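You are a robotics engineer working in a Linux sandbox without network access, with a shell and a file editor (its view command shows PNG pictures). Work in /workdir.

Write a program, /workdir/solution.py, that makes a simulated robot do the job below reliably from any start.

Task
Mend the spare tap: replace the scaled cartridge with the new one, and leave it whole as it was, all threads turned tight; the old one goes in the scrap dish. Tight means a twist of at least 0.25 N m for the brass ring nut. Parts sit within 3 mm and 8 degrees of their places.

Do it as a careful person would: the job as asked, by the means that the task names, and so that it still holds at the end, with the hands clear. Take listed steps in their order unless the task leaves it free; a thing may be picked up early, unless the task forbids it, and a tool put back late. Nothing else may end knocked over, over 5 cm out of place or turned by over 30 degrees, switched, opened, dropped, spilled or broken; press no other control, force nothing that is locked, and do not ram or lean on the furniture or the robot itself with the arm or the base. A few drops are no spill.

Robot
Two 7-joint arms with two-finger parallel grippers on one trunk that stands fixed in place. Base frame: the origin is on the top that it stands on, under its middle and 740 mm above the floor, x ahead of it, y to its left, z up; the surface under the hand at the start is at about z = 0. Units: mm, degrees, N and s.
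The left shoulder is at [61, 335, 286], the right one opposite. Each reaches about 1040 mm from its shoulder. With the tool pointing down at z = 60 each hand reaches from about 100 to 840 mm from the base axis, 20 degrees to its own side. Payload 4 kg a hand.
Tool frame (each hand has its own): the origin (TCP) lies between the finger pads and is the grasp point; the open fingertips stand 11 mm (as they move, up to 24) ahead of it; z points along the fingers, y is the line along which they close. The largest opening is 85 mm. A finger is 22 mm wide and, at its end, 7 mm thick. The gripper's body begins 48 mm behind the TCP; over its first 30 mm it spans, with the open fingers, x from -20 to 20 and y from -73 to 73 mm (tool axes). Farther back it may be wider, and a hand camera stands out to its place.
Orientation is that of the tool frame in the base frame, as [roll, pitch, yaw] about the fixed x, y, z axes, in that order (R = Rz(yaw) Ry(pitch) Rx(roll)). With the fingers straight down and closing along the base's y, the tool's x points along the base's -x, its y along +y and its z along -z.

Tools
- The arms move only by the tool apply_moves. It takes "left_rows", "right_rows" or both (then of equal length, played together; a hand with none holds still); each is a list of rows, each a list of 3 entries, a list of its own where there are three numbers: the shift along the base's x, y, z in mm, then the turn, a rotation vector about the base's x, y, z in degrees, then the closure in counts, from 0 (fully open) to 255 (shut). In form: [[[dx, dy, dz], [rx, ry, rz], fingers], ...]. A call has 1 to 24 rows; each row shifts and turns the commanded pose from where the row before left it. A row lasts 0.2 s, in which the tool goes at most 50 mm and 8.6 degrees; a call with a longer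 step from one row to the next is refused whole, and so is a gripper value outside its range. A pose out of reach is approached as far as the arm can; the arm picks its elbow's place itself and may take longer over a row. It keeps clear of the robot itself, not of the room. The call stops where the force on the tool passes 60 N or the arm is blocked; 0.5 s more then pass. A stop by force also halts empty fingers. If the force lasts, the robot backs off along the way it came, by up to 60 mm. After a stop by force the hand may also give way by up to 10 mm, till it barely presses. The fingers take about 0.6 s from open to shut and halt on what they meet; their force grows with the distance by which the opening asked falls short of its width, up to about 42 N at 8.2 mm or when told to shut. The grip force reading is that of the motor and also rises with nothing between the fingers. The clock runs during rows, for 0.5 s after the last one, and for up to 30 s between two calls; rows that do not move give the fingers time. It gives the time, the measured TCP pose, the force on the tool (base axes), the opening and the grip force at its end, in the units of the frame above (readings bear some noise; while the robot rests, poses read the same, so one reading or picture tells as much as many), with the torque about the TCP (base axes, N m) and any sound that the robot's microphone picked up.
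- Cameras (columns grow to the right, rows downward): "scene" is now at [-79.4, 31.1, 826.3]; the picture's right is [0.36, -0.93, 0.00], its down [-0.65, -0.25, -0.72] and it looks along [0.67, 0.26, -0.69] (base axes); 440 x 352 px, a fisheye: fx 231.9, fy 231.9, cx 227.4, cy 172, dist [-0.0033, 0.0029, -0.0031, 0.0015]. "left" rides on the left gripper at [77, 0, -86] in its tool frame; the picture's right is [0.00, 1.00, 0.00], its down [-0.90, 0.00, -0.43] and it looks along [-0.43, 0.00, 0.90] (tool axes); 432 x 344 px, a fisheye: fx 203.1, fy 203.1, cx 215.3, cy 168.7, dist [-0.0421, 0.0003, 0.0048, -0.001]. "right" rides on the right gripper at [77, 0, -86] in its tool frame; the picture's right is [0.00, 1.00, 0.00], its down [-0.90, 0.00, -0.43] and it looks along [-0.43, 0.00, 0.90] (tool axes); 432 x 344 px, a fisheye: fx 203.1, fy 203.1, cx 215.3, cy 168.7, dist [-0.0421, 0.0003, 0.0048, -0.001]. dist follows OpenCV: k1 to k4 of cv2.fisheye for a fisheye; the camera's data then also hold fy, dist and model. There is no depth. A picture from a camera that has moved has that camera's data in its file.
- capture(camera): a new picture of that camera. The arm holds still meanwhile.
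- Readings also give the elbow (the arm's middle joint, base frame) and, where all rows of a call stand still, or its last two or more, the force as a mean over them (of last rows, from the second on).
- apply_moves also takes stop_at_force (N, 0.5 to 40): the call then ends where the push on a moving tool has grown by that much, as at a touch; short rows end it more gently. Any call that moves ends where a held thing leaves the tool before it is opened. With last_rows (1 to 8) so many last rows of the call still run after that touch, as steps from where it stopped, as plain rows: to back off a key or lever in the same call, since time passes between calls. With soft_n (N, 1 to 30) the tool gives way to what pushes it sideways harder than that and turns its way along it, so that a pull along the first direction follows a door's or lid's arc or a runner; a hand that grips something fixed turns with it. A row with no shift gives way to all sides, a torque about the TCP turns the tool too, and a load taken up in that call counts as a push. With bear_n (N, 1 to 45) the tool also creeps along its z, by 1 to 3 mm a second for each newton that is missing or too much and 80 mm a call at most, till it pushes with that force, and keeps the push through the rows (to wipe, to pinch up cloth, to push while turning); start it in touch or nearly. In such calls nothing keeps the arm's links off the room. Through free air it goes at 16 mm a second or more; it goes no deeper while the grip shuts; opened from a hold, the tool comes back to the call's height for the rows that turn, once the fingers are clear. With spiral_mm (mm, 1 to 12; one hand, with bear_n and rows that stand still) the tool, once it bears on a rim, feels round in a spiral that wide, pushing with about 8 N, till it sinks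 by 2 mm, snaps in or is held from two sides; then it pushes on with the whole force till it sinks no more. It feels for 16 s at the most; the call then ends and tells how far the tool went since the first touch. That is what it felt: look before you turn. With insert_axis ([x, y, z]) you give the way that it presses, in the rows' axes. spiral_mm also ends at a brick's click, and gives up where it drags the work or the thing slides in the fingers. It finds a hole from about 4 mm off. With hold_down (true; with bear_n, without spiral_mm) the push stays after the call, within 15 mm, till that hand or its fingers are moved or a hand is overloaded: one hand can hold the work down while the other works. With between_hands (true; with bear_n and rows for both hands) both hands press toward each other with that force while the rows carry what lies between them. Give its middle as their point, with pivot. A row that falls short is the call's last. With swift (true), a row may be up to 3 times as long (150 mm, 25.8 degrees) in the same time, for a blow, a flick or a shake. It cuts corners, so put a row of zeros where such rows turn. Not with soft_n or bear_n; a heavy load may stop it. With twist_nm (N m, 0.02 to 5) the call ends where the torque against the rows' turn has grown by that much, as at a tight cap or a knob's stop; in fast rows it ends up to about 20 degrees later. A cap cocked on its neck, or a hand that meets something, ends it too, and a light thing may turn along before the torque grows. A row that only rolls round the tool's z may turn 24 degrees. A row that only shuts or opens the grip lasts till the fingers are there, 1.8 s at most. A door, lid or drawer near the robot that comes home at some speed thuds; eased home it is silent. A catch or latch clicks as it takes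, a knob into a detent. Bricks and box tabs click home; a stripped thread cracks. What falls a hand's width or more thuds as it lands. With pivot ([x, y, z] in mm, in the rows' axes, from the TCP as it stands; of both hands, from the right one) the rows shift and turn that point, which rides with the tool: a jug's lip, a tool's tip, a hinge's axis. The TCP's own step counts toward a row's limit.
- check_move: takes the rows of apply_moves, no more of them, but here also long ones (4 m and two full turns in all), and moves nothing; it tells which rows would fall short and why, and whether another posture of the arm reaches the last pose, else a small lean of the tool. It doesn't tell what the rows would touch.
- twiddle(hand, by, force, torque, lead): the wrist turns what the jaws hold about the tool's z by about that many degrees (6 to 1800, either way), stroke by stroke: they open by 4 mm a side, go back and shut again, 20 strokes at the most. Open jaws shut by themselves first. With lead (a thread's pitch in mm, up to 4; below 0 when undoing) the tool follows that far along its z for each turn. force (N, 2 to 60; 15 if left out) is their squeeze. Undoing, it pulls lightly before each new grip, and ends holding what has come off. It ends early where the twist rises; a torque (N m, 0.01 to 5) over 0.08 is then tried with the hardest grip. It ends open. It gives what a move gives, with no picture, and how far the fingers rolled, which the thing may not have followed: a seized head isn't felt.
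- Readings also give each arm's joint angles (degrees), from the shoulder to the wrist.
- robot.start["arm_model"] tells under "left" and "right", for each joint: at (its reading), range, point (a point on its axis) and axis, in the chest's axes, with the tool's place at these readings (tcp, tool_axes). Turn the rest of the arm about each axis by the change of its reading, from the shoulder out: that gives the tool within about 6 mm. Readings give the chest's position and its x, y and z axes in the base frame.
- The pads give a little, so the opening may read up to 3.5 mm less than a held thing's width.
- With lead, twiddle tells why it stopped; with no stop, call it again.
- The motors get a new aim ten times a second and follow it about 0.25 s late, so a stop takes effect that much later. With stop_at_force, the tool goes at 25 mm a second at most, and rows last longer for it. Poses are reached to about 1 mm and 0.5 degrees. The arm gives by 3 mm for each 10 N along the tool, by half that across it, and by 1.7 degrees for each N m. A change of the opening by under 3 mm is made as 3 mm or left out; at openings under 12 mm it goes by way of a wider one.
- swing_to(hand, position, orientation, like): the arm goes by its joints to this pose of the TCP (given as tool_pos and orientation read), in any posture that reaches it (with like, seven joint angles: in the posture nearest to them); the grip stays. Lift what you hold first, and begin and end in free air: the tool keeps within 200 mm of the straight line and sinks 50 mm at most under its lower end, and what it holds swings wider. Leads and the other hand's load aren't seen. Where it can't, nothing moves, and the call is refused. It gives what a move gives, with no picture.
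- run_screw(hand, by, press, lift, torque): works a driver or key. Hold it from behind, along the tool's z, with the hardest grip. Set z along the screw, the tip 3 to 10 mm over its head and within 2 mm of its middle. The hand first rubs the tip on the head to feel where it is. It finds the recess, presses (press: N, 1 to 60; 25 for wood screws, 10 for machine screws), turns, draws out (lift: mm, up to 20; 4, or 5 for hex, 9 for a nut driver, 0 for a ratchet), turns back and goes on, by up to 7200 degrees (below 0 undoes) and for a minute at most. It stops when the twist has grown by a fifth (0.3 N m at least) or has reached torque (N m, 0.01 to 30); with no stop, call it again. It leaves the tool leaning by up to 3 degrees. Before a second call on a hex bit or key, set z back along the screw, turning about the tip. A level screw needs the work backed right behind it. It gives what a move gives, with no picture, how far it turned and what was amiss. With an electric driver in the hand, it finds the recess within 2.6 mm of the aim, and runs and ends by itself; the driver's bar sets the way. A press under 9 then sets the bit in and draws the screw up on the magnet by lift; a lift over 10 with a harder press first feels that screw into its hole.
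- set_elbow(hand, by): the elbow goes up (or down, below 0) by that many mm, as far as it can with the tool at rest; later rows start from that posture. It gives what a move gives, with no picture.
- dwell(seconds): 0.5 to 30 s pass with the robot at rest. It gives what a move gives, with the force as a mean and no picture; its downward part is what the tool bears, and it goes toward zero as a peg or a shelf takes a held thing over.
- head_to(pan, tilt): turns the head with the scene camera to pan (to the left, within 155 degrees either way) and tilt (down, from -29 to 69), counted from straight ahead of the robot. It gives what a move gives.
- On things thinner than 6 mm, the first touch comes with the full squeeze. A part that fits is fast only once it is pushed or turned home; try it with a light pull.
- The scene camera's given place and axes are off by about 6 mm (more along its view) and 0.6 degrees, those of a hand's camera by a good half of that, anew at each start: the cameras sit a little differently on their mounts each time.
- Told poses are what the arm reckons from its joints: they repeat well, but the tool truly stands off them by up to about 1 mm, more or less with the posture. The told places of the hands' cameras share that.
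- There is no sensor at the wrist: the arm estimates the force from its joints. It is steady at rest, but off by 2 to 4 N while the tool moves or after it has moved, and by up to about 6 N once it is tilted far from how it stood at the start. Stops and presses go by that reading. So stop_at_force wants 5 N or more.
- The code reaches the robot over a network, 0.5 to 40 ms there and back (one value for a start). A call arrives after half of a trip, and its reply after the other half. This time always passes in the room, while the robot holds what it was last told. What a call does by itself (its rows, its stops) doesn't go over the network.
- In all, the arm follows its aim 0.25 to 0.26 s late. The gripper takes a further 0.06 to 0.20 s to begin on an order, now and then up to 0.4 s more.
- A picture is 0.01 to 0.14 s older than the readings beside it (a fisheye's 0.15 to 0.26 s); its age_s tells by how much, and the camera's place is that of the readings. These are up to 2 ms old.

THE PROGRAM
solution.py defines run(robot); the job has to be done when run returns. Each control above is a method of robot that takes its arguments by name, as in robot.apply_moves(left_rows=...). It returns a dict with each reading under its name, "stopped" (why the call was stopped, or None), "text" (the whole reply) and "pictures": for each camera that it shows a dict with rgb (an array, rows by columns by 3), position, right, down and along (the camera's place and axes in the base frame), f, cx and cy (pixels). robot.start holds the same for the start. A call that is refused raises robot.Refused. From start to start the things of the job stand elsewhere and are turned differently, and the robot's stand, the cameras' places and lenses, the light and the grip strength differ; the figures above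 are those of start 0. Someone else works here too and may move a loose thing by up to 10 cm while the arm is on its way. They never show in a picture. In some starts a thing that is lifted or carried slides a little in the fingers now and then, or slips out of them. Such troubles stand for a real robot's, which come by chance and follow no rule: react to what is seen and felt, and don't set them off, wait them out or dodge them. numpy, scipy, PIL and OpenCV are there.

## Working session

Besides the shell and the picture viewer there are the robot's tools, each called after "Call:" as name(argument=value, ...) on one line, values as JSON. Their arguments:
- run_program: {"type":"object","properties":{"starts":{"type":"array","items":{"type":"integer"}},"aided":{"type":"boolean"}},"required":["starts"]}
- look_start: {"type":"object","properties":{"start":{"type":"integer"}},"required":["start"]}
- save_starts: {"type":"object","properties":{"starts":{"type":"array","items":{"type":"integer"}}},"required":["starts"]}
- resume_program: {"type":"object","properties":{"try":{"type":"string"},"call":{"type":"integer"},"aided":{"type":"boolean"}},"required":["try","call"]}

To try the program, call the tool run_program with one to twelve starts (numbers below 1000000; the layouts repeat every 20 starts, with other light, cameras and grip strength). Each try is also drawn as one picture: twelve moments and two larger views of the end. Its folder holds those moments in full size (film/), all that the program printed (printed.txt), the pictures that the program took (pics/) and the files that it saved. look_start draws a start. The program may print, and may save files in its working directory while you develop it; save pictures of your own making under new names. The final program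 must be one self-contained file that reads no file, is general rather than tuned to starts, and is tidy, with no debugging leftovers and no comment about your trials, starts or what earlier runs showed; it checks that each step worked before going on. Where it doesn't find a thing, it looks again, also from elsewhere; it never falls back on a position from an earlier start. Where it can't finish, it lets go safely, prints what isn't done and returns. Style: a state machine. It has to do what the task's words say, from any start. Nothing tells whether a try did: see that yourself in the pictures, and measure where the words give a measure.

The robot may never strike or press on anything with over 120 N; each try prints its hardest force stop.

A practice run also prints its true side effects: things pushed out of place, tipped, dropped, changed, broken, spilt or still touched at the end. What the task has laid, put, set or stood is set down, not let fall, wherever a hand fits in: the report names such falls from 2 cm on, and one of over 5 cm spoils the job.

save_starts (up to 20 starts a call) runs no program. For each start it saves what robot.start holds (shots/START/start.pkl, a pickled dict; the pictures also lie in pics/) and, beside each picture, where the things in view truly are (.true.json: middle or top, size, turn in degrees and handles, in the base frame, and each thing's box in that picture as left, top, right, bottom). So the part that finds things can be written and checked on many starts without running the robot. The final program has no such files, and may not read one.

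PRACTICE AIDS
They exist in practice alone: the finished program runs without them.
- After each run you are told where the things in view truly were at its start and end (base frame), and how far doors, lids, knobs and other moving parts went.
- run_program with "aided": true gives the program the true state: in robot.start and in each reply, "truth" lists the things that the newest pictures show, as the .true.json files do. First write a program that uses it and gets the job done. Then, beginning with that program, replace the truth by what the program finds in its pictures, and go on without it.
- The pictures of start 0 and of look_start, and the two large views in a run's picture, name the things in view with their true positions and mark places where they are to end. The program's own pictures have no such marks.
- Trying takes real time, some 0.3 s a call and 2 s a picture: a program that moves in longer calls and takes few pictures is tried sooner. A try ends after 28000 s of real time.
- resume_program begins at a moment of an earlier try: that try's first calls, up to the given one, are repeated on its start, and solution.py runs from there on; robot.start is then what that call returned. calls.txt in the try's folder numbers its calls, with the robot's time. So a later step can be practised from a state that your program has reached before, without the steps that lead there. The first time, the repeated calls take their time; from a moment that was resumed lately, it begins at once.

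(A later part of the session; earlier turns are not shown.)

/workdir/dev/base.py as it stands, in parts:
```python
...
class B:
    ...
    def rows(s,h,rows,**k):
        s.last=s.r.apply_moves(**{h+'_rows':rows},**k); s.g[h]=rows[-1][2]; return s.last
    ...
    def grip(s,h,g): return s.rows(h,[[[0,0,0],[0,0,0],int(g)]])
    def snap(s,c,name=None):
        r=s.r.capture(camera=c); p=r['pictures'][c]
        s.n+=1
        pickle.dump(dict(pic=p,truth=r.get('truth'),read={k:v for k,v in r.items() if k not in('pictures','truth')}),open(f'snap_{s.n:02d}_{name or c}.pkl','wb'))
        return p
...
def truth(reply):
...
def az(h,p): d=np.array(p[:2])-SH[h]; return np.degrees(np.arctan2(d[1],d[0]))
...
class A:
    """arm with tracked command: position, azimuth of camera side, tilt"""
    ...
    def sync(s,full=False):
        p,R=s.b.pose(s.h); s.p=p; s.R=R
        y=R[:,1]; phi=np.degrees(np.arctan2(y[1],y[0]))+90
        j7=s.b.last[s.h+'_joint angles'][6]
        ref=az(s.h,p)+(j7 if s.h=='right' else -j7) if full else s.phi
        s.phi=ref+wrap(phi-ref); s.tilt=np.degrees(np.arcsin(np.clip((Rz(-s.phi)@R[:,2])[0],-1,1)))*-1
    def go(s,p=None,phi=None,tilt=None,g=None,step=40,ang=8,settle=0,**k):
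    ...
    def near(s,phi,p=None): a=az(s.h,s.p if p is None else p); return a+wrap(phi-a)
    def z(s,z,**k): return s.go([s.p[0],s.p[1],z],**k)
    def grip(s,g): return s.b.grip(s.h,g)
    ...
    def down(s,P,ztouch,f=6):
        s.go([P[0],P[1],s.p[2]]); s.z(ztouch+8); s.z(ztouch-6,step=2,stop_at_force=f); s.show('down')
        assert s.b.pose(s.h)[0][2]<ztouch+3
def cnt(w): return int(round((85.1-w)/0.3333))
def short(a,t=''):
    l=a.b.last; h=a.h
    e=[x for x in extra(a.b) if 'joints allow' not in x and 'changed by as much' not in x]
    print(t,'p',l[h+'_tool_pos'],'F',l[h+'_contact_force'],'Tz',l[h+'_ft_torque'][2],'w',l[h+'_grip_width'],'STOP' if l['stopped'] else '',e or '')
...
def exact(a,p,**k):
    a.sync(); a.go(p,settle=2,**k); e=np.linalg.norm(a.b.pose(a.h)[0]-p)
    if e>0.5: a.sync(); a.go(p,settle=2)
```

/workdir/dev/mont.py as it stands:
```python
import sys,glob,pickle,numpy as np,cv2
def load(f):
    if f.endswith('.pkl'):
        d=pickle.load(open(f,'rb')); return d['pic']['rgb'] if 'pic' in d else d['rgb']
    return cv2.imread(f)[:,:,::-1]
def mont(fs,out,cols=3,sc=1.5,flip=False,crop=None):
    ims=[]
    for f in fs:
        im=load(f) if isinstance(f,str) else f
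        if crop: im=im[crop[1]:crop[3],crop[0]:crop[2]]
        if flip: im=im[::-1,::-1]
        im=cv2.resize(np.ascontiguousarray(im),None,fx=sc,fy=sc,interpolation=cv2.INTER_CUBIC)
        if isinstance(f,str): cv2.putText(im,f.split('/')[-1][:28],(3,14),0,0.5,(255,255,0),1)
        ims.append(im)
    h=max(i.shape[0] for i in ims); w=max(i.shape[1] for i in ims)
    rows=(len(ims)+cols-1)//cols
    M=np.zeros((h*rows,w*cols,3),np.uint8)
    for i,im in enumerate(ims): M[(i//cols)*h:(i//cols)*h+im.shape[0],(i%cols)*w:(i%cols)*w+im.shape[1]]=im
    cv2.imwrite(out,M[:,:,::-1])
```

Call:
resume_program(try="013_start0", call=244, aided=true)

```text
start 0: the program ran to its end; ended at 473 s after 48 calls; force stops 0; side effects: tap handle is still touched; picture: runs/015_start0/film.png
truly, at the start (base frame, mm): spare mixer tap middle [243.0, 8.0, 52.0], turned -122.0 degrees; new cartridge middle [410.0, 258.0, 41.0], turned -110.0 degrees; chrome dome cover middle [262.0, 37.0, 111.0], turned -122.0 degrees; mixer handle middle [244.0, 8.0, 149.0], turned -122.0 degrees; scrap dish top [318.0, -264.0, 4.0], turned -115.0 degrees; cartridge board middle [355.0, 259.0, 4.0], turned -99.0 degrees; spare tap leaflet middle [612.0, 28.0, 133.0], turned -84.0 degrees
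truly, at the end (base frame, mm): spare mixer tap middle [243.0, 8.0, 52.0], turned -123.0 degrees; chrome dome cover middle [262.0, 38.0, 112.0], turned -123.0 degrees; mixer handle middle [243.0, 8.0, 149.0], turned -123.0 degrees; scaled cartridge middle [340.0, -259.0, 37.0], turned 142.0 degrees; scrap dish top [318.0, -264.0, 4.0], turned -115.0 degrees; cartridge board middle [355.0, 259.0, 4.0], turned -99.0 degrees; coarse filter middle [35.0, -105.0, 30.0], turned -96.0 degrees; mill crank middle [35.0, 175.0, 13.0], turned -178.0 degrees; scrap dish middle [318.0, -264.0, 13.0], turned -115.0 degrees; spare tap leaflet middle [612.0, 28.0, 133.0], turned -84.0 degrees; yellow tea towel middle [346.0, -487.0, 20.0], its own corners [[348.0, -472.0, 1.0], [464.0, -550.0, 2.0], [369.0, -459.0, 2.0], [209.0, -499.0, 2.0]], 20% lying open
, 9.8] Tz -0.05 w 52.0  
press p [262.7, 37.2, 123.9] F [-1.4, -4.0, 14.3] Tz -0.04 w 52.0  
press p [262.6, 37.3, 123.8] F [-2.1, -5.2, 19.0] Tz -0.05 w 52.0  
press p [262.3, 37.1, 121.7] F [-2.0, -6.0, 19.7] Tz 0.04 w 52.0  ['heard: snap']
press p [262.4, 37.2, 120.8] F [-2.4, -5.9, 23.1] Tz 0.13 w 52.0  
{'name': 'chrome dome cover', 'centre': [262.0, 37.0, 111.0], 'size': [52.0, 52.0, 38.0], 'yaw': -123.0, 'tilt': 0, 'foot_top_z': [92.0, 130.0]}
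pull p [262.4, 37.2, 120.8] F [-2.3, -4.8, 18.4] Tz 0.13 w 52.0  
pull p [262.4, 37.3, 120.8] F [-1.9, -3.6, 13.9] Tz 0.14 w 52.0  
pull p [262.4, 37.3, 120.8] F [-1.5, -2.5, 9.2] Tz 0.11 w 52.0  
pull p [262.4, 37.3, 120.8] F [-1.2, -1.3, 4.8] Tz 0.13 w 52.0  
pull p [262.4, 37.3, 120.9] F [-0.6, 0.7, 2.1] Tz 0.12 w 52.0  
pull p [262.4, 37.3, 120.9] F [-0.3, 1.6, -4.5] Tz 0.08 w 52.0  
pull p [262.5, 37.3, 120.9] F [-0.1, 2.4, -9.7] Tz 0.09 w 52.0  
pull p [262.5, 37.6, 127.4] F [0.8, 0.6, 0.5] Tz -0.08 w 52.0  ['heard: pop']
pull p [262.3, 37.0, 129.5] F [1.2, 0.7, 0.0] Tz -0.04 w 52.0  
on p [262.6, 38.1, 121.8] F [-1.6, -5.4, 18.4] Tz 0.04 w 52.0  
open p [262.5, 38.0, 122.0] F [-0.1, 0.2, 1.7] Tz 0.0 w 70.7  
{'name': 'chrome dome cover', 'centre': [262.0, 38.0, 112.0], 'size': [52.0, 52.0, 38.0], 'yaw': -123.0, 'tilt': 0, 'foot_top_z': [93.0, 131.0]}
{'name': 'mixer handle', 'centre': [431.0, 433.0, 18.0], 'size': [117.0, 48.0, 36.0], 'yaw': -123.0, 'tilt': 0, 'foot_top_z': [0.0, 36.0]}
handle p [449.7, 462.1, 25.2] F [0.1, 0.3, 0.3] Tz 0.01 w 48.1  
   TRUE [('mixer handle', [431.0, 433.0, 193.0], -123.0, 0)]
   TRUE [('new cartridge', [262.0, 37.0, 113.0], -110.0, 0), ('mixer handle', [243.0, 9.0, 173.0], -123.0, 0)]
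on p [262.6, 37.5, 157.4] F [0.6, -0.2, 2.3] Tz -0.06 w 48.1 STOP 
   TRUE [('new cartridge', [262.0, 37.0, 113.0], -110.0, 0), ('mixer handle', [244.0, 8.0, 150.0], -123.0, 0)]
press p [262.7, 37.4, 157.4] F [0.7, 0.1, 4.8] Tz -0.04 w 48.1  
press p [262.7, 37.3, 157.3] F [0.4, -0.1, 9.0] Tz -0.04 w 48.1  
press p [262.7, 37.3, 157.3] F [-0.2, 0.9, 13.6] Tz -0.04 w 48.1  
press p [262.7, 37.2, 157.2] F [-0.7, 1.6, 18.3] Tz -0.05 w 48.1  
press p [262.8, 36.9, 156.8] F [-1.8, 2.8, 22.8] Tz -0.03 w 48.1  
press p [262.5, 36.8, 154.7] F [-2.5, 2.9, 23.6] Tz 0.05 w 48.1  
press p [262.0, 37.2, 152.5] F [-3.2, 3.5, 22.7] Tz -0.02 w 48.1  ['heard: snap']
{'name': 'mixer handle', 'centre': [243.0, 8.0, 149.0], 'size': [117.0, 48.0, 36.0], 'yaw': -123.0, 'tilt': 0, 'foot_top_z': [131.0, 167.0]}
```

```bash
cd /workdir; head -22 runs/015_start0/printed.txt | cut -c1-200
```

```text
SHORT [470.9 461.4 120. ]
at p [262.3, 37.0, 124.1] F [0.0, -0.3, 0.6] Tz -0.06 w 84.8  
near p [262.3, 37.0, 124.0] F [-0.1, -0.2, 0.6] Tz -0.06 w 54.0  
dome p [262.3, 36.9, 124.2] F [0.1, -0.1, 0.7] Tz -0.07 w 52.0  
press p [262.7, 37.1, 124.1] F [-0.6, -1.6, 5.3] Tz -0.05 w 52.0  
press p [262.7, 37.1, 124.0] F [-1.1, -2.7, 9.8] Tz -0.05 w 52.0  
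press p [262.7, 37.2, 123.9] F [-1.4, -4.0, 14.3] Tz -0.04 w 52.0  
press p [262.6, 37.3, 123.8] F [-2.1, -5.2, 19.0] Tz -0.05 w 52.0  
press p [262.3, 37.1, 121.7] F [-2.0, -6.0, 19.7] Tz 0.04 w 52.0  ['heard: snap']
press p [262.4, 37.2, 120.8] F [-2.4, -5.9, 23.1] Tz 0.13 w 52.0  
{'name': 'chrome dome cover', 'centre': [262.0, 37.0, 111.0], 'size': [52.0, 52.0, 38.0], 'yaw': -123.0, 'tilt': 0, 'foot_top_z': [92.0, 130.0]}
pull p [262.4, 37.2, 120.8] F [-2.3, -4.8, 18.4] Tz 0.13 w 52.0  
pull p [262.4, 37.3, 120.8] F [-1.9, -3.6, 13.9] Tz 0.14 w 52.0  
pull p [262.4, 37.3, 120.8] F [-1.5, -2.5, 9.2] Tz 0.11 w 52.0  
pull p [262.4, 37.3, 120.8] F [-1.2, -1.3, 4.8] Tz 0.13 w 52.0  
pull p [262.4, 37.3, 120.9] F [-0.6, 0.7, 2.1] Tz 0.12 w 52.0  
pull p [262.4, 37.3, 120.9] F [-0.3, 1.6, -4.5] Tz 0.08 w 52.0  
pull p [262.5, 37.3, 120.9] F [-0.1, 2.4, -9.7] Tz 0.09 w 52.0  
pull p [262.5, 37.6, 127.4] F [0.8, 0.6, 0.5] Tz -0.08 w 52.0  ['heard: pop']
pull p [262.3, 37.0, 129.5] F [1.2, 0.7, 0.0] Tz -0.04 w 52.0  
on p [262.6, 38.1, 121.8] F [-1.6, -5.4, 18.4] Tz 0.04 w 52.0  
open p [262.5, 38.0, 122.0] F [-0.1, 0.2, 1.7] Tz 0.0 w 70.7  
```

```bash
cd /workdir; cat > dev/e14.py <<'EOF'
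def run(robot):
    import time; t0=time.time()
    b=B(robot); L=A(b,'left'); a=A(b,'right'); h='right'
    T=truth(robot.start); t=T['spare mixer tap']; yaw=t['yaw']; u=np.array([np.cos(np.radians(yaw)),np.sin(np.radians(yaw))])
    C=(np.array(t['centre'][:2])-35*u+np.array(T['chrome dome cover']['centre'][:2]))/2
    a.go([330,-330,430])
    c=az('left',C)
    L.go([*C,230],c-90,0,settle=2); b.snap('left','cal'); L.go([*C,340],c,0,settle=2); b.snap('left','cal'); L.go([*C,230],c+90,0,settle=2); b.snap('left','cal')
    L.go([330,430,430],c)
    c=az('right',C)
    a.go([330,0,380],180,-25,settle=2); b.snap(h,'survey')
    a.go([*C,230],c+90,0,settle=2); b.snap(h,'cal'); a.go([*C,340],c,0,settle=2); b.snap(h,'cal'); a.go([*C,230],c-90,0,settle=2); b.snap(h,'cal')
    ph=a.near(yaw+180); a.go([*C,200],ph,0,g=cnt(62),settle=2); b.snap(h,'cal')
    exact(a,[*C,156]); b.snap(h,'prehandle'); a.grip(255); short(a,'handle'); a.sync(); a.z(178,step=4); short(a,'off'); a.z(200,settle=2); b.snap(h,'hhandle')
    P=np.array([140,40]) if C[0]>330 else np.array([C[0]+170,-60])
    if C[0]>330: ph=a.near(90,P)
    else: ph=a.near(90,P)
    a.go([*P,200],ph); a.down(P,25); a.grip(cnt(62)); a.sync(); a.z(70,settle=2); b.snap(h,'phandle'); a.z(200,settle=2); b.snap(h,'phandle')
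    a.go([*C,200],c,g=cnt(64)); exact(a,[*C,124]); 
    for w in (44,36,14):
        a.grip(255); short(a,'dome'); a.sync(); a.z(a.p[2]+12,step=2); short(a,'off')
        if w==44: a.z(185,settle=2); b.snap(h,'hdome'); a.z(135)
        a.z(118,step=2,stop_at_force=6); short(a,'on'); a.grip(cnt(64)); a.sync(); a.z(162); a.go([*C,162],g=cnt(w),settle=3)
        a.z(140,step=2,stop_at_force=6); short(a,f'touch {w}')
        b.rows(h,[[[0,0,0],[0,0,0],cnt(w)]]*12,bear_n=32); short(a,'bear'); 
        print(truth(b.snap(h,'press') and robot.capture(camera=h))['chrome dome cover']['foot_top_z'])
        a.sync(); a.z(175); a.grip(cnt(64)); a.sync(); exact(a,[*C,124])
    print('real',time.time()-t0)
EOF
cat dev/base.py dev/e14.py > solution.py
```

```text
(no output)
```

Call:
run_program(starts=[1,5,8], aided=true)

```text
start 1: the program ran to its end; ended at 107 s after 81 calls; force stops 0; side effects: none; picture: runs/016_start1/film.png
truly, at the start (base frame, mm): spare mixer tap middle [279.0, -74.0, 52.0], turned -59.0 degrees; new cartridge middle [307.0, 182.0, 41.0], turned -118.0 degrees; chrome dome cover middle [261.0, -44.0, 111.0], turned -59.0 degrees; mixer handle middle [279.0, -74.0, 149.0], turned -59.0 degrees; scrap dish top [292.0, -314.0, 4.0], turned -117.0 degrees; spare tap leaflet middle [575.0, -144.0, 133.0], turned -94.0 degrees; scrap dish middle [292.0, -314.0, 13.0], turned -117.0 degrees; cartridge board middle [330.0, 160.0, 4.0], turned -64.0 degrees
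truly, at the end (base frame, mm): spare mixer tap middle [279.0, -74.0, 52.0], turned -59.0 degrees; new cartridge middle [307.0, 182.0, 41.0], turned -118.0 degrees; brass ring nut middle [261.0, -44.0, 109.0], turned -59.0 degrees; chrome dome cover middle [261.0, -44.0, 111.0], turned -59.0 degrees; mixer handle middle [431.0, -93.0, 18.0], turned -90.0 degrees; scaled cartridge middle [261.0, -44.0, 113.0], turned -59.0 degrees; scrap dish top [292.0, -314.0, 4.0], turned -117.0 degrees; cartridge board middle [330.0, 160.0, 4.0], turned -64.0 degrees; scrap dish middle [292.0, -314.0, 13.0], turned -117.0 degrees; spare tap leaflet middle [575.0, -144.0, 133.0], turned -94.0 degrees; mill crank middle [-15.0, 75.0, 13.0], turned -178.0 degrees; coarse filter middle [-15.0, -205.0, 30.0], turned -95.0 degrees
handle p [261.1, -44.4, 156.2] F [-3.3, -1.5, 1.4] Tz -0.01 w 47.9  
off p [261.7, -44.2, 177.7] F [-2.3, 0.8, -1.6] Tz -0.02 w 47.9  ['heard: pop']
down right t 45.4 p [431.0, -59.2, 25.5] o [179.6, 0.0, 89.9] F [-2.0, 0.0, 1.9] T [0.02, -0.44, 0.12] w 47.9 gf 36.5 j7 71.3 stop stopped in row 6 (right hand): the force on the tool changed by as much as was asked; the commanded pose now lies on the row's line, as far along as the tool got
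      ["stopped in row 6 (right hand): the force on the tool changed by as much as was asked; the commanded pose now lies on the row's line, as far along as the tool got"]
dome p [261.7, -43.7, 125.0] F [-3.0, 1.1, 4.6] Tz 0.28 w 52.0  
off p [260.9, -43.5, 136.2] F [-0.8, 0.0, -3.2] Tz 0.01 w 52.0  ['heard: pop']
on p [261.8, -43.4, 126.2] F [-2.3, 1.6, 1.8] Tz 0.14 w 52.0 STOP 
touch 44 p [261.2, -44.0, 149.6] F [-2.0, 0.1, 2.6] Tz 0.06 w 44.5 STOP 
bear p [262.0, -43.6, 146.4] F [-5.1, -5.2, 31.3] Tz 0.11 w 47.3  ['heard: snap']
[92.0, 130.0]
dome p [261.9, -43.8, 124.2] F [-1.1, -0.9, 0.2] Tz 0.16 w 52.0  
off p [260.9, -43.4, 136.5] F [-0.8, 2.0, -2.6] Tz 0.12 w 52.0  ['heard: pop']
on p [261.4, -43.6, 125.6] F [-1.2, -0.2, 2.3] Tz 0.01 w 52.0 STOP 
touch 36 p [260.7, -44.2, 153.2] F [-1.4, 1.0, 1.3] Tz -0.01 w 36.0 STOP 
bear p [261.5, -44.4, 151.8] F [-6.8, -4.7, 31.6] Tz -0.09 w 34.7  ['heard: snap']
[92.0, 130.0]
dome p [261.9, -43.5, 123.7] F [0.9, -0.4, -0.4] Tz 0.3 w 52.0  
off p [261.4, -42.9, 135.5] F [-1.6, 0.7, -2.5] Tz 0.01 w 52.0  ['heard: pop']
on p [261.7, -43.2, 125.1] F [-2.1, 1.1, 1.7] Tz 0.06 w 52.0 STOP 
touch 14 p [260.8, -44.5, 155.6] F [-2.7, 0.3, 2.2] Tz 0.08 w 13.6 STOP 
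bear p [261.7, -44.9, 154.0] F [-7.0, -5.5, 31.4] Tz 0.04 w 13.9  ['heard: snap']
[92.0, 130.0]
SHORT [261.7 -44.9 175. ]
real 189.2636251449585

start 5: the program ran to its end; ended at 111 s after 82 calls; force stops 0; side effects: none; picture: runs/016_start5/film.png
truly, at the start (base frame, mm): spare mixer tap middle [430.0, -9.0, 52.0], turned -101.0 degrees; new cartridge middle [328.0, 231.0, 41.0], turned -155.0 degrees; chrome dome cover middle [437.0, 25.0, 111.0], turned -101.0 degrees; mixer handle middle [430.0, -8.0, 149.0], turned -101.0 degrees; scrap dish top [377.0, -261.0, 4.0], turned -115.0 degrees; cartridge board middle [375.0, 193.0, 4.0], turned -102.0 degrees; scrap dish middle [377.0, -261.0, 13.0], turned -115.0 degrees
truly, at the end (base frame, mm): spare mixer tap middle [430.0, -9.0, 52.0], turned -101.0 degrees; new cartridge middle [328.0, 231.0, 41.0], turned -155.0 degrees; brass ring nut middle [437.0, 25.0, 109.0], turned -101.0 degrees; chrome dome cover middle [437.0, 25.0, 111.0], turned -103.0 degrees; mixer handle middle [141.0, 6.0, 18.0], turned -91.0 degrees; scaled cartridge middle [437.0, 25.0, 113.0], turned -101.0 degrees; scrap dish top [377.0, -261.0, 4.0], turned -115.0 degrees; spare tap leaflet middle [639.0, -31.0, 133.0], turned -91.0 degrees; cartridge board middle [375.0, 193.0, 4.0], turned -102.0 degrees; scrap dish middle [377.0, -261.0, 13.0], turned -115.0 degrees; mill crank middle [35.0, 125.0, 13.0], turned -178.0 degrees
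handle p [436.3, 25.3, 156.5] F [-3.6, 2.2, -0.7] Tz -0.09 w 47.9  
off p [437.7, 24.9, 178.4] F [-1.2, 0.4, -2.1] Tz -0.09 w 47.9  ['heard: pop']
down right t 44.4 p [141.1, 40.0, 26.0] o [179.9, 0.0, 90.2] F [-1.1, 1.2, 1.0] T [-0.12, -0.07, 0.08] w 47.9 gf 32.7 j7 42.3 stop stopped in row 6 (right hand): the force on the tool changed by as much as was asked; the commanded pose now lies on the row's line, as far along as the tool got
      ["stopped in row 6 (right hand): the force on the tool changed by as much as was asked; the commanded pose now lies on the row's line, as far along as the tool got"]
dome p [436.5, 25.1, 124.6] F [-0.9, 0.1, 2.4] Tz 0.01 w 51.1  
off p [436.7, 25.5, 135.9] F [0.1, 0.8, -1.8] Tz 0.01 w 51.1  ['heard: pop']
on p [436.7, 25.4, 125.8] F [0.9, -0.6, 1.8] Tz 0.05 w 51.1 STOP 
touch 44 p [437.5, 25.6, 150.2] F [-0.3, 0.8, 4.3] Tz 0.02 w 41.8 STOP 
bear p [437.3, 25.0, 148.3] F [0.9, 1.7, 0.7] Tz 0.0 w 44.3 STOP ['stopped in row 2 (right hand): the held thing left the tool; the commanded pose is now the measured one']
[93.0, 131.0]
dome p [437.2, 25.7, 123.9] F [0.0, -0.6, -1.3] Tz 0.02 w 51.1  
off p [437.2, 26.2, 136.8] F [0.2, 0.3, -1.9] Tz -0.08 w 51.1  
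on p [437.3, 26.2, 123.9] F [-0.7, 0.1, 1.5] Tz 0.01 w 51.1 STOP 
touch 36 p [436.2, 25.0, 152.4] F [0.4, 0.7, 0.0] Tz -0.01 w 36.4 STOP 
bear p [438.5, 25.7, 150.5] F [-7.6, -4.2, 35.0] Tz -0.01 w 37.1  ['heard: snap']
[92.0, 130.0]
dome p [436.7, 25.5, 123.5] F [-0.4, 0.1, -0.7] Tz 0.05 w 51.1  
off p [436.3, 25.1, 135.6] F [0.6, 0.8, -0.7] Tz 0.08 w 51.1  ['heard: pop']
on p [436.7, 25.1, 124.7] F [0.2, 1.6, -0.8] Tz 0.1 w 51.1 STOP 
touch 14 p [436.3, 25.0, 154.9] F [-0.2, -0.3, 0.2] Tz 0.04 w 14.0 STOP 
bear p [436.6, 25.2, 153.4] F [-7.4, -6.9, 31.9] Tz 0.05 w 14.4  ['heard: snap']
[92.0, 130.0]
SHORT [436.6  25.2 175. ]
real 195.09490990638733

start 8: the program ran to its end; ended at 104 s after 80 calls; force stops 0; side effects: none; picture: runs/016_start8/film.png
truly, at the start (base frame, mm): spare mixer tap middle [351.0, -3.0, 52.0], turned -117.0 degrees; new cartridge middle [278.0, 265.0, 41.0], turned -152.0 degrees; chrome dome cover middle [366.0, 29.0, 111.0], turned -117.0 degrees; mixer handle middle [351.0, -2.0, 149.0], turned -117.0 degrees; scrap dish top [363.0, -252.0, 4.0], turned -53.0 degrees; spare tap leaflet middle [591.0, -60.0, 133.0], turned -92.0 degrees; scrap dish middle [363.0, -252.0, 13.0], turned -53.0 degrees
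truly, at the end (base frame, mm): spare mixer tap middle [351.0, -2.0, 52.0], turned -117.0 degrees; new cartridge middle [278.0, 265.0, 41.0], turned -152.0 degrees; brass ring nut middle [367.0, 29.0, 109.0], turned -117.0 degrees; chrome dome cover middle [367.0, 29.0, 111.0], turned -118.0 degrees; mixer handle middle [139.0, 6.0, 18.0], turned -90.0 degrees; scaled cartridge middle [367.0, 29.0, 113.0], turned -117.0 degrees; scrap dish top [363.0, -252.0, 4.0], turned -53.0 degrees; spare tap leaflet middle [591.0, -60.0, 133.0], turned -92.0 degrees; cartridge board middle [298.0, 230.0, 4.0], turned -125.0 degrees; scrap dish middle [363.0, -252.0, 13.0], turned -53.0 degrees; coarse filter middle [-15.0, -105.0, 30.0], turned -95.0 degrees; mill crank middle [-15.0, 175.0, 13.0], turned -178.0 degrees
handle p [366.8, 29.0, 156.6] F [3.2, 0.7, -1.0] Tz 0.17 w 48.0  
off p [365.9, 28.9, 177.8] F [0.9, 2.0, -2.3] Tz -0.05 w 48.0  ['heard: pop']
down right t 43.1 p [139.3, 40.0, 27.1] o [-179.9, 0.2, 90.1] F [0.7, 0.5, 1.3] T [-0.13, 0.37, 0.28] w 48.0 gf 43.9 j7 39.3 stop stopped in row 5 (right hand): the force on the tool changed by as much as was asked; the commanded pose now lies on the row's line, as far along as the tool got
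      ["stopped in row 5 (right hand): the force on the tool changed by as much as was asked; the commanded pose now lies on the row's line, as far along as the tool got"]
dome p [366.3, 27.8, 124.5] F [-0.2, -2.1, -0.6] Tz 0.11 w 51.5  
off p [366.1, 28.9, 135.9] F [0.9, 0.7, -2.1] Tz 0.08 w 51.5  ['heard: pop']
on p [366.2, 28.4, 125.9] F [0.6, 1.4, 1.3] Tz 0.09 w 51.5 STOP 
touch 44 p [366.9, 28.8, 149.2] F [-1.0, 1.8, 1.6] Tz 0.0 w 44.3 STOP 
bear p [367.5, 29.3, 146.3] F [-5.7, -6.1, 32.0] Tz 0.08 w 46.8  ['heard: snap']
[92.0, 130.0]
dome p [367.0, 28.9, 124.2] F [0.4, -1.0, -0.4] Tz 0.29 w 51.5  
off p [366.7, 29.9, 135.7] F [1.2, 1.4, -2.0] Tz 0.13 w 51.1  ['heard: pop']
on p [367.0, 29.2, 125.6] F [-0.3, 1.3, 1.0] Tz 0.24 w 51.1 STOP 
touch 36 p [366.5, 28.2, 153.1] F [-0.1, 0.5, 1.5] Tz 0.17 w 36.3 STOP 
bear p [366.8, 28.5, 151.8] F [-5.6, -6.0, 32.1] Tz 0.02 w 35.6  ['heard: snap']
[92.0, 130.0]
dome p [366.4, 28.3, 124.3] F [-0.1, 1.9, -0.6] Tz 0.1 w 51.1  
off p [366.6, 28.4, 136.1] F [-0.3, 1.6, -0.8] Tz 0.04 w 51.1  ['heard: pop']
on p [366.8, 28.3, 125.5] F [0.8, 1.4, 0.8] Tz 0.1 w 51.1 STOP 
touch 14 p [366.5, 29.4, 155.7] F [-0.1, 0.2, 1.7] Tz 0.13 w 13.9 STOP 
bear p [366.6, 29.0, 153.9] F [-6.4, -6.4, 31.7] Tz 0.21 w 14.3  ['heard: snap']
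[92.0, 130.0]
SHORT [366.6  29.  175. ]
real 188.05877375602722
```

```bash
cd /workdir; ls runs; for r in runs/01[678]*; do echo $r; cut -c1-260 $r/printed.txt | grep -v 'stopped in row'; done
```

```text
002_start0
003_start0
004_start0
005_start0
006_start0
007_start0
008_start0
009_start0
010_start0
011_start0
012_start0
013_start0
014_start0
015_start0
016_start1
016_start5
016_start8
runs/016_start1
handle p [261.1, -44.4, 156.2] F [-3.3, -1.5, 1.4] Tz -0.01 w 47.9  
off p [261.7, -44.2, 177.7] F [-2.3, 0.8, -1.6] Tz -0.02 w 47.9  ['heard: pop']
dome p [261.7, -43.7, 125.0] F [-3.0, 1.1, 4.6] Tz 0.28 w 52.0  
off p [260.9, -43.5, 136.2] F [-0.8, 0.0, -3.2] Tz 0.01 w 52.0  ['heard: pop']
on p [261.8, -43.4, 126.2] F [-2.3, 1.6, 1.8] Tz 0.14 w 52.0 STOP 
touch 44 p [261.2, -44.0, 149.6] F [-2.0, 0.1, 2.6] Tz 0.06 w 44.5 STOP 
bear p [262.0, -43.6, 146.4] F [-5.1, -5.2, 31.3] Tz 0.11 w 47.3  ['heard: snap']
[92.0, 130.0]
dome p [261.9, -43.8, 124.2] F [-1.1, -0.9, 0.2] Tz 0.16 w 52.0  
off p [260.9, -43.4, 136.5] F [-0.8, 2.0, -2.6] Tz 0.12 w 52.0  ['heard: pop']
on p [261.4, -43.6, 125.6] F [-1.2, -0.2, 2.3] Tz 0.01 w 52.0 STOP 
touch 36 p [260.7, -44.2, 153.2] F [-1.4, 1.0, 1.3] Tz -0.01 w 36.0 STOP 
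bear p [261.5, -44.4, 151.8] F [-6.8, -4.7, 31.6] Tz -0.09 w 34.7  ['heard: snap']
[92.0, 130.0]
dome p [261.9, -43.5, 123.7] F [0.9, -0.4, -0.4] Tz 0.3 w 52.0  
off p [261.4, -42.9, 135.5] F [-1.6, 0.7, -2.5] Tz 0.01 w 52.0  ['heard: pop']
on p [261.7, -43.2, 125.1] F [-2.1, 1.1, 1.7] Tz 0.06 w 52.0 STOP 
touch 14 p [260.8, -44.5, 155.6] F [-2.7, 0.3, 2.2] Tz 0.08 w 13.6 STOP 
bear p [261.7, -44.9, 154.0] F [-7.0, -5.5, 31.4] Tz 0.04 w 13.9  ['heard: snap']
[92.0, 130.0]
SHORT [261.7 -44.9 175. ]
real 189.2636251449585
runs/016_start5
handle p [436.3, 25.3, 156.5] F [-3.6, 2.2, -0.7] Tz -0.09 w 47.9  
off p [437.7, 24.9, 178.4] F [-1.2, 0.4, -2.1] Tz -0.09 w 47.9  ['heard: pop']
dome p [436.5, 25.1, 124.6] F [-0.9, 0.1, 2.4] Tz 0.01 w 51.1  
off p [436.7, 25.5, 135.9] F [0.1, 0.8, -1.8] Tz 0.01 w 51.1  ['heard: pop']
on p [436.7, 25.4, 125.8] F [0.9, -0.6, 1.8] Tz 0.05 w 51.1 STOP 
touch 44 p [437.5, 25.6, 150.2] F [-0.3, 0.8, 4.3] Tz 0.02 w 41.8 STOP 
[93.0, 131.0]
dome p [437.2, 25.7, 123.9] F [0.0, -0.6, -1.3] Tz 0.02 w 51.1  
off p [437.2, 26.2, 136.8] F [0.2, 0.3, -1.9] Tz -0.08 w 51.1  
on p [437.3, 26.2, 123.9] F [-0.7, 0.1, 1.5] Tz 0.01 w 51.1 STOP 
touch 36 p [436.2, 25.0, 152.4] F [0.4, 0.7, 0.0] Tz -0.01 w 36.4 STOP 
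bear p [438.5, 25.7, 150.5] F [-7.6, -4.2, 35.0] Tz -0.01 w 37.1  ['heard: snap']
[92.0, 130.0]
dome p [436.7, 25.5, 123.5] F [-0.4, 0.1, -0.7] Tz 0.05 w 51.1  
off p [436.3, 25.1, 135.6] F [0.6, 0.8, -0.7] Tz 0.08 w 51.1  ['heard: pop']
on p [436.7, 25.1, 124.7] F [0.2, 1.6, -0.8] Tz 0.1 w 51.1 STOP 
touch 14 p [436.3, 25.0, 154.9] F [-0.2, -0.3, 0.2] Tz 0.04 w 14.0 STOP 
bear p [436.6, 25.2, 153.4] F [-7.4, -6.9, 31.9] Tz 0.05 w 14.4  ['heard: snap']
[92.0, 130.0]
SHORT [436.6  25.2 175. ]
real 195.09490990638733
runs/016_start8
handle p [366.8, 29.0, 156.6] F [3.2, 0.7, -1.0] Tz 0.17 w 48.0  
off p [365.9, 28.9, 177.8] F [0.9, 2.0, -2.3] Tz -0.05 w 48.0  ['heard: pop']
dome p [366.3, 27.8, 124.5] F [-0.2, -2.1, -0.6] Tz 0.11 w 51.5  
off p [366.1, 28.9, 135.9] F [0.9, 0.7, -2.1] Tz 0.08 w 51.5  ['heard: pop']
on p [366.2, 28.4, 125.9] F [0.6, 1.4, 1.3] Tz 0.09 w 51.5 STOP 
touch 44 p [366.9, 28.8, 149.2] F [-1.0, 1.8, 1.6] Tz 0.0 w 44.3 STOP 
bear p [367.5, 29.3, 146.3] F [-5.7, -6.1, 32.0] Tz 0.08 w 46.8  ['heard: snap']
[92.0, 130.0]
dome p [367.0, 28.9, 124.2] F [0.4, -1.0, -0.4] Tz 0.29 w 51.5  
off p [366.7, 29.9, 135.7] F [1.2, 1.4, -2.0] Tz 0.13 w 51.1  ['heard: pop']
on p [367.0, 29.2, 125.6] F [-0.3, 1.3, 1.0] Tz 0.24 w 51.1 STOP 
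touch 36 p [366.5, 28.2, 153.1] F [-0.1, 0.5, 1.5] Tz 0.17 w 36.3 STOP 
bear p [366.8, 28.5, 151.8] F [-5.6, -6.0, 32.1] Tz 0.02 w 35.6  ['heard: snap']
[92.0, 130.0]
dome p [366.4, 28.3, 124.3] F [-0.1, 1.9, -0.6] Tz 0.1 w 51.1  
off p [366.6, 28.4, 136.1] F [-0.3, 1.6, -0.8] Tz 0.04 w 51.1  ['heard: pop']
on p [366.8, 28.3, 125.5] F [0.8, 1.4, 0.8] Tz 0.1 w 51.1 STOP 
touch 14 p [366.5, 29.4, 155.7] F [-0.1, 0.2, 1.7] Tz 0.13 w 13.9 STOP 
bear p [366.6, 29.0, 153.9] F [-6.4, -6.4, 31.7] Tz 0.21 w 14.3  ['heard: snap']
[92.0, 130.0]
SHORT [366.6  29.  175. ]
real 188.05877375602722
```

```bash
cd /workdir && ls && ls dev runs && cat dev/base.py && cat dev/e14.py && cat dev/v.py
```

```text
dev
pics
runs
shots
solution.py
start0
dev:
base.py
e1.py
e10.py
e11.py
e12.py
e13.py
e14.py
e2.py
e3.py
e4.py
e5.py
e6.py
e7.py
e8.py
e9.py
mont.py
v.py

runs:
002_start0
003_start0
004_start0
005_start0
006_start0
007_start0
008_start0
009_start0
010_start0
011_start0
012_start0
013_start0
014_start0
015_start0
016_start1
016_start5
016_start8
import numpy as np, cv2, pickle, json
from scipy.spatial.transform import Rotation as Rot
def R_of(o): return Rot.from_euler('xyz',o,degrees=True).as_matrix()
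def Rz(a): return Rot.from_euler('z',a,degrees=True).as_matrix()
def Ry(a): return Rot.from_euler('y',a,degrees=True).as_matrix()
def Rx(a): return Rot.from_euler('x',a,degrees=True).as_matrix()
DOWN=np.diag([-1.,1,-1])
CAMP=np.array([77.,0,-86]); CAMA=np.array([-0.431,0,0.9023])
class B:
    def __init__(s,robot):
        s.r=robot; s.last=robot.start; s.g={'left':0,'right':0}; s.n=0
    def pose(s,h): return np.array(s.last[h+'_tool_pos'],float),R_of(s.last[h+'_orientation'])
    def show(s,h,tag=''):
        l=s.last
        print(tag,h,'t',l['clock'],'p',l[h+'_tool_pos'],'o',l[h+'_orientation'],'F',l[h+'_contact_force'],'T',l[h+'_ft_torque'],'w',l[h+'_grip_width'],'gf',l[h+'_grip_force'],'j7',l[h+'_joint angles'][6],'stop',l['stopped'])
    def rows(s,h,rows,**k):
        s.last=s.r.apply_moves(**{h+'_rows':rows},**k); s.g[h]=rows[-1][2]; return s.last
    def goto(s,h,p,R=None,step=40,g=None,**k):
        p0,R0=s.pose(h)
        if R is None: R=R0
        if g is None: g=s.g[h]
        d=np.array(p,float)-p0; rv=Rot.from_matrix(R@R0.T).as_rotvec(degrees=True)
        n=int(max(1,np.ceil(np.linalg.norm(d)/step),np.ceil(np.linalg.norm(rv)/8)))
        row=[(d/n).tolist(),(rv/n).tolist(),int(g)]
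        while n>0:
            m=min(n,24); n-=m
            s.rows(h,[row]*m,**k)
            if s.last['stopped']: break
        return s.last
    def grip(s,h,g): return s.rows(h,[[[0,0,0],[0,0,0],int(g)]])
    def snap(s,c,name=None):
        r=s.r.capture(camera=c); p=r['pictures'][c]
        s.n+=1
        pickle.dump(dict(pic=p,truth=r.get('truth'),read={k:v for k,v in r.items() if k not in('pictures','truth')}),open(f'snap_{s.n:02d}_{name or c}.pkl','wb'))
        return p
    def lookat(s,h,target,R,dist):
        cam=np.array(target,float)-R@CAMA*dist
        return s.goto(h,cam-R@CAMP,R)
def truth(reply):
    t=reply.get('truth'); out={}
    if isinstance(t,dict):
        t=t.get('things',t)
    if isinstance(t,dict):
        for v in t.values():
            for x in (v['things'] if isinstance(v,dict) else v): out[x['name']]=x
    else:
        for x in t: out[x['name']]=x
    return out
def extra(b):
    std=('clock','left_','right_','chest','head')
    return [l for l in b.last['text'].split('\n') if not l.startswith(std)]
def tr(b,names,cam='right'):
    t=truth(b.r.capture(camera=cam)); print('   TRUE',[(k,t[k]['centre'],t[k]['yaw'],t[k].get('tilt')) for k in t if any(n in k for n in names) and 'centre' in t[k]])
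SH={'left':np.array([61,335.]),'right':np.array([61,-335.])}
def wrap(a): return (a+180)%360-180
def az(h,p): d=np.array(p[:2])-SH[h]; return np.degrees(np.arctan2(d[1],d[0]))
def Rt(phi,tilt=0): return Rz(phi+180)@Ry(-tilt)@DOWN
class A:
    """arm with tracked command: position, azimuth of camera side, tilt"""
    def __init__(s,b,h): s.b=b; s.h=h; s.sync(True)
    def sync(s,full=False):
        p,R=s.b.pose(s.h); s.p=p; s.R=R
        y=R[:,1]; phi=np.degrees(np.arctan2(y[1],y[0]))+90
        j7=s.b.last[s.h+'_joint angles'][6]
        ref=az(s.h,p)+(j7 if s.h=='right' else -j7) if full else s.phi
        s.phi=ref+wrap(phi-ref); s.tilt=np.degrees(np.arcsin(np.clip((Rz(-s.phi)@R[:,2])[0],-1,1)))*-1
    def go(s,p=None,phi=None,tilt=None,g=None,step=40,ang=8,settle=0,**k):
        p=s.p if p is None else np.array(p,float); phi=s.phi if phi is None else phi; tilt=s.tilt if tilt is None else tilt
        g=s.b.g[s.h] if g is None else g
        n=int(max(1,np.ceil(np.linalg.norm(p-s.p)/step),np.ceil((np.hypot(phi-s.phi,tilt-s.tilt)+0.3)/ang)))
        rows=[]; R=s.R
        for i in range(1,n+1):
            R2=Rt(s.phi+(phi-s.phi)*i/n,s.tilt+(tilt-s.tilt)*i/n)
            rows.append([((p-s.p)/n).tolist(),Rot.from_matrix(R2@R.T).as_rotvec(degrees=True).tolist(),int(g)]); R=R2
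        rows+=[[[0,0,0],[0,0,0],int(g)]]*settle
        s.p,s.phi,s.tilt,s.R=p,phi,tilt,R
        for i in range(0,len(rows),24):
            s.b.rows(s.h,rows[i:i+24],**k)
            if s.b.last['stopped']: s.sync(); break
        if np.linalg.norm(s.b.pose(s.h)[0]-s.p)>8: print('SHORT',s.p); s.sync()
        return s.b.last
    def near(s,phi,p=None): a=az(s.h,s.p if p is None else p); return a+wrap(phi-a)
    def z(s,z,**k): return s.go([s.p[0],s.p[1],z],**k)
    def grip(s,g): return s.b.grip(s.h,g)
    def show(s,t=''): s.b.show(s.h,t); e=[x for x in extra(s.b) if 'joints allow' not in x]; e and print('     ',e)
    def look(s,target,phi,tilt,dist,**k):
        R=Rt(phi,tilt); return s.go(np.array(target,float)-R@CAMA*dist-R@CAMP,phi,tilt,settle=2,**k)
    def down(s,P,ztouch,f=6):
        s.go([P[0],P[1],s.p[2]]); s.z(ztouch+8); s.z(ztouch-6,step=2,stop_at_force=f); s.show('down')
        assert s.b.pose(s.h)[0][2]<ztouch+3
def cnt(w): return int(round((85.1-w)/0.3333))
def short(a,t=''):
    l=a.b.last; h=a.h
    e=[x for x in extra(a.b) if 'joints allow' not in x and 'changed by as much' not in x]
    print(t,'p',l[h+'_tool_pos'],'F',l[h+'_contact_force'],'Tz',l[h+'_ft_torque'][2],'w',l[h+'_grip_width'],'STOP' if l['stopped'] else '',e or '')
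def probe(a,C,ztop,zend,offs,f=8):
    for o in offs:
        a.go([C[0]+o[0],C[1]+o[1],ztop],settle=2); a.z(zend,step=2,stop_at_force=f); short(a,f'off {o}')
        a.z(ztop,step=4)
def exact(a,p,**k):
    a.sync(); a.go(p,settle=2,**k); e=np.linalg.norm(a.b.pose(a.h)[0]-p)
    if e>0.5: a.sync(); a.go(p,settle=2)
def run(robot):
    import time; t0=time.time()
    b=B(robot); L=A(b,'left'); a=A(b,'right'); h='right'
    T=truth(robot.start); t=T['spare mixer tap']; yaw=t['yaw']; u=np.array([np.cos(np.radians(yaw)),np.sin(np.radians(yaw))])
    C=(np.array(t['centre'][:2])-35*u+np.array(T['chrome dome cover']['centre'][:2]))/2
    a.go([330,-330,430])
    c=az('left',C)
    L.go([*C,230],c-90,0,settle=2); b.snap('left','cal'); L.go([*C,340],c,0,settle=2); b.snap('left','cal'); L.go([*C,230],c+90,0,settle=2); b.snap('left','cal')
    L.go([330,430,430],c)
    c=az('right',C)
    a.go([330,0,380],180,-25,settle=2); b.snap(h,'survey')
    a.go([*C,230],c+90,0,settle=2); b.snap(h,'cal'); a.go([*C,340],c,0,settle=2); b.snap(h,'cal'); a.go([*C,230],c-90,0,settle=2); b.snap(h,'cal')
    ph=a.near(yaw+180); a.go([*C,200],ph,0,g=cnt(62),settle=2); b.snap(h,'cal')
    exact(a,[*C,156]); b.snap(h,'prehandle'); a.grip(255); short(a,'handle'); a.sync(); a.z(178,step=4); short(a,'off'); a.z(200,settle=2); b.snap(h,'hhandle')
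    P=np.array([140,40]) if C[0]>330 else np.array([C[0]+170,-60])
    if C[0]>330: ph=a.near(90,P)
    else: ph=a.near(90,P)
    a.go([*P,200],ph); a.down(P,25); a.grip(cnt(62)); a.sync(); a.z(70,settle=2); b.snap(h,'phandle'); a.z(200,settle=2); b.snap(h,'phandle')
    a.go([*C,200],c,g=cnt(64)); exact(a,[*C,124]); 
    for w in (44,36,14):
        a.grip(255); short(a,'dome'); a.sync(); a.z(a.p[2]+12,step=2); short(a,'off')
        if w==44: a.z(185,settle=2); b.snap(h,'hdome'); a.z(135)
        a.z(118,step=2,stop_at_force=6); short(a,'on'); a.grip(cnt(64)); a.sync(); a.z(162); a.go([*C,162],g=cnt(w),settle=3)
        a.z(140,step=2,stop_at_force=6); short(a,f'touch {w}')
        b.rows(h,[[[0,0,0],[0,0,0],cnt(w)]]*12,bear_n=32); short(a,'bear'); 
        print(truth(b.snap(h,'press') and robot.capture(camera=h))['chrome dome cover']['foot_top_z'])
        a.sync(); a.z(175); a.grip(cnt(64)); a.sync(); exact(a,[*C,124])
    print('real',time.time()-t0)
import sys; sys.path.insert(0,'/workdir/dev')
from mont import *
import argparse
a=argparse.ArgumentParser(); a.add_argument('f',nargs='+'); a.add_argument('-o',default='pics/a.png'); a.add_argument('-c',type=int,default=3); a.add_argument('-s',type=float,default=1.3); a.add_argument('-n',action='store_true'); a.add_argument('-r',type=int,nargs=4)
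x=a.parse_args(); mont(x.f,x.o,x.c,x.s,not x.n,x.r)
```

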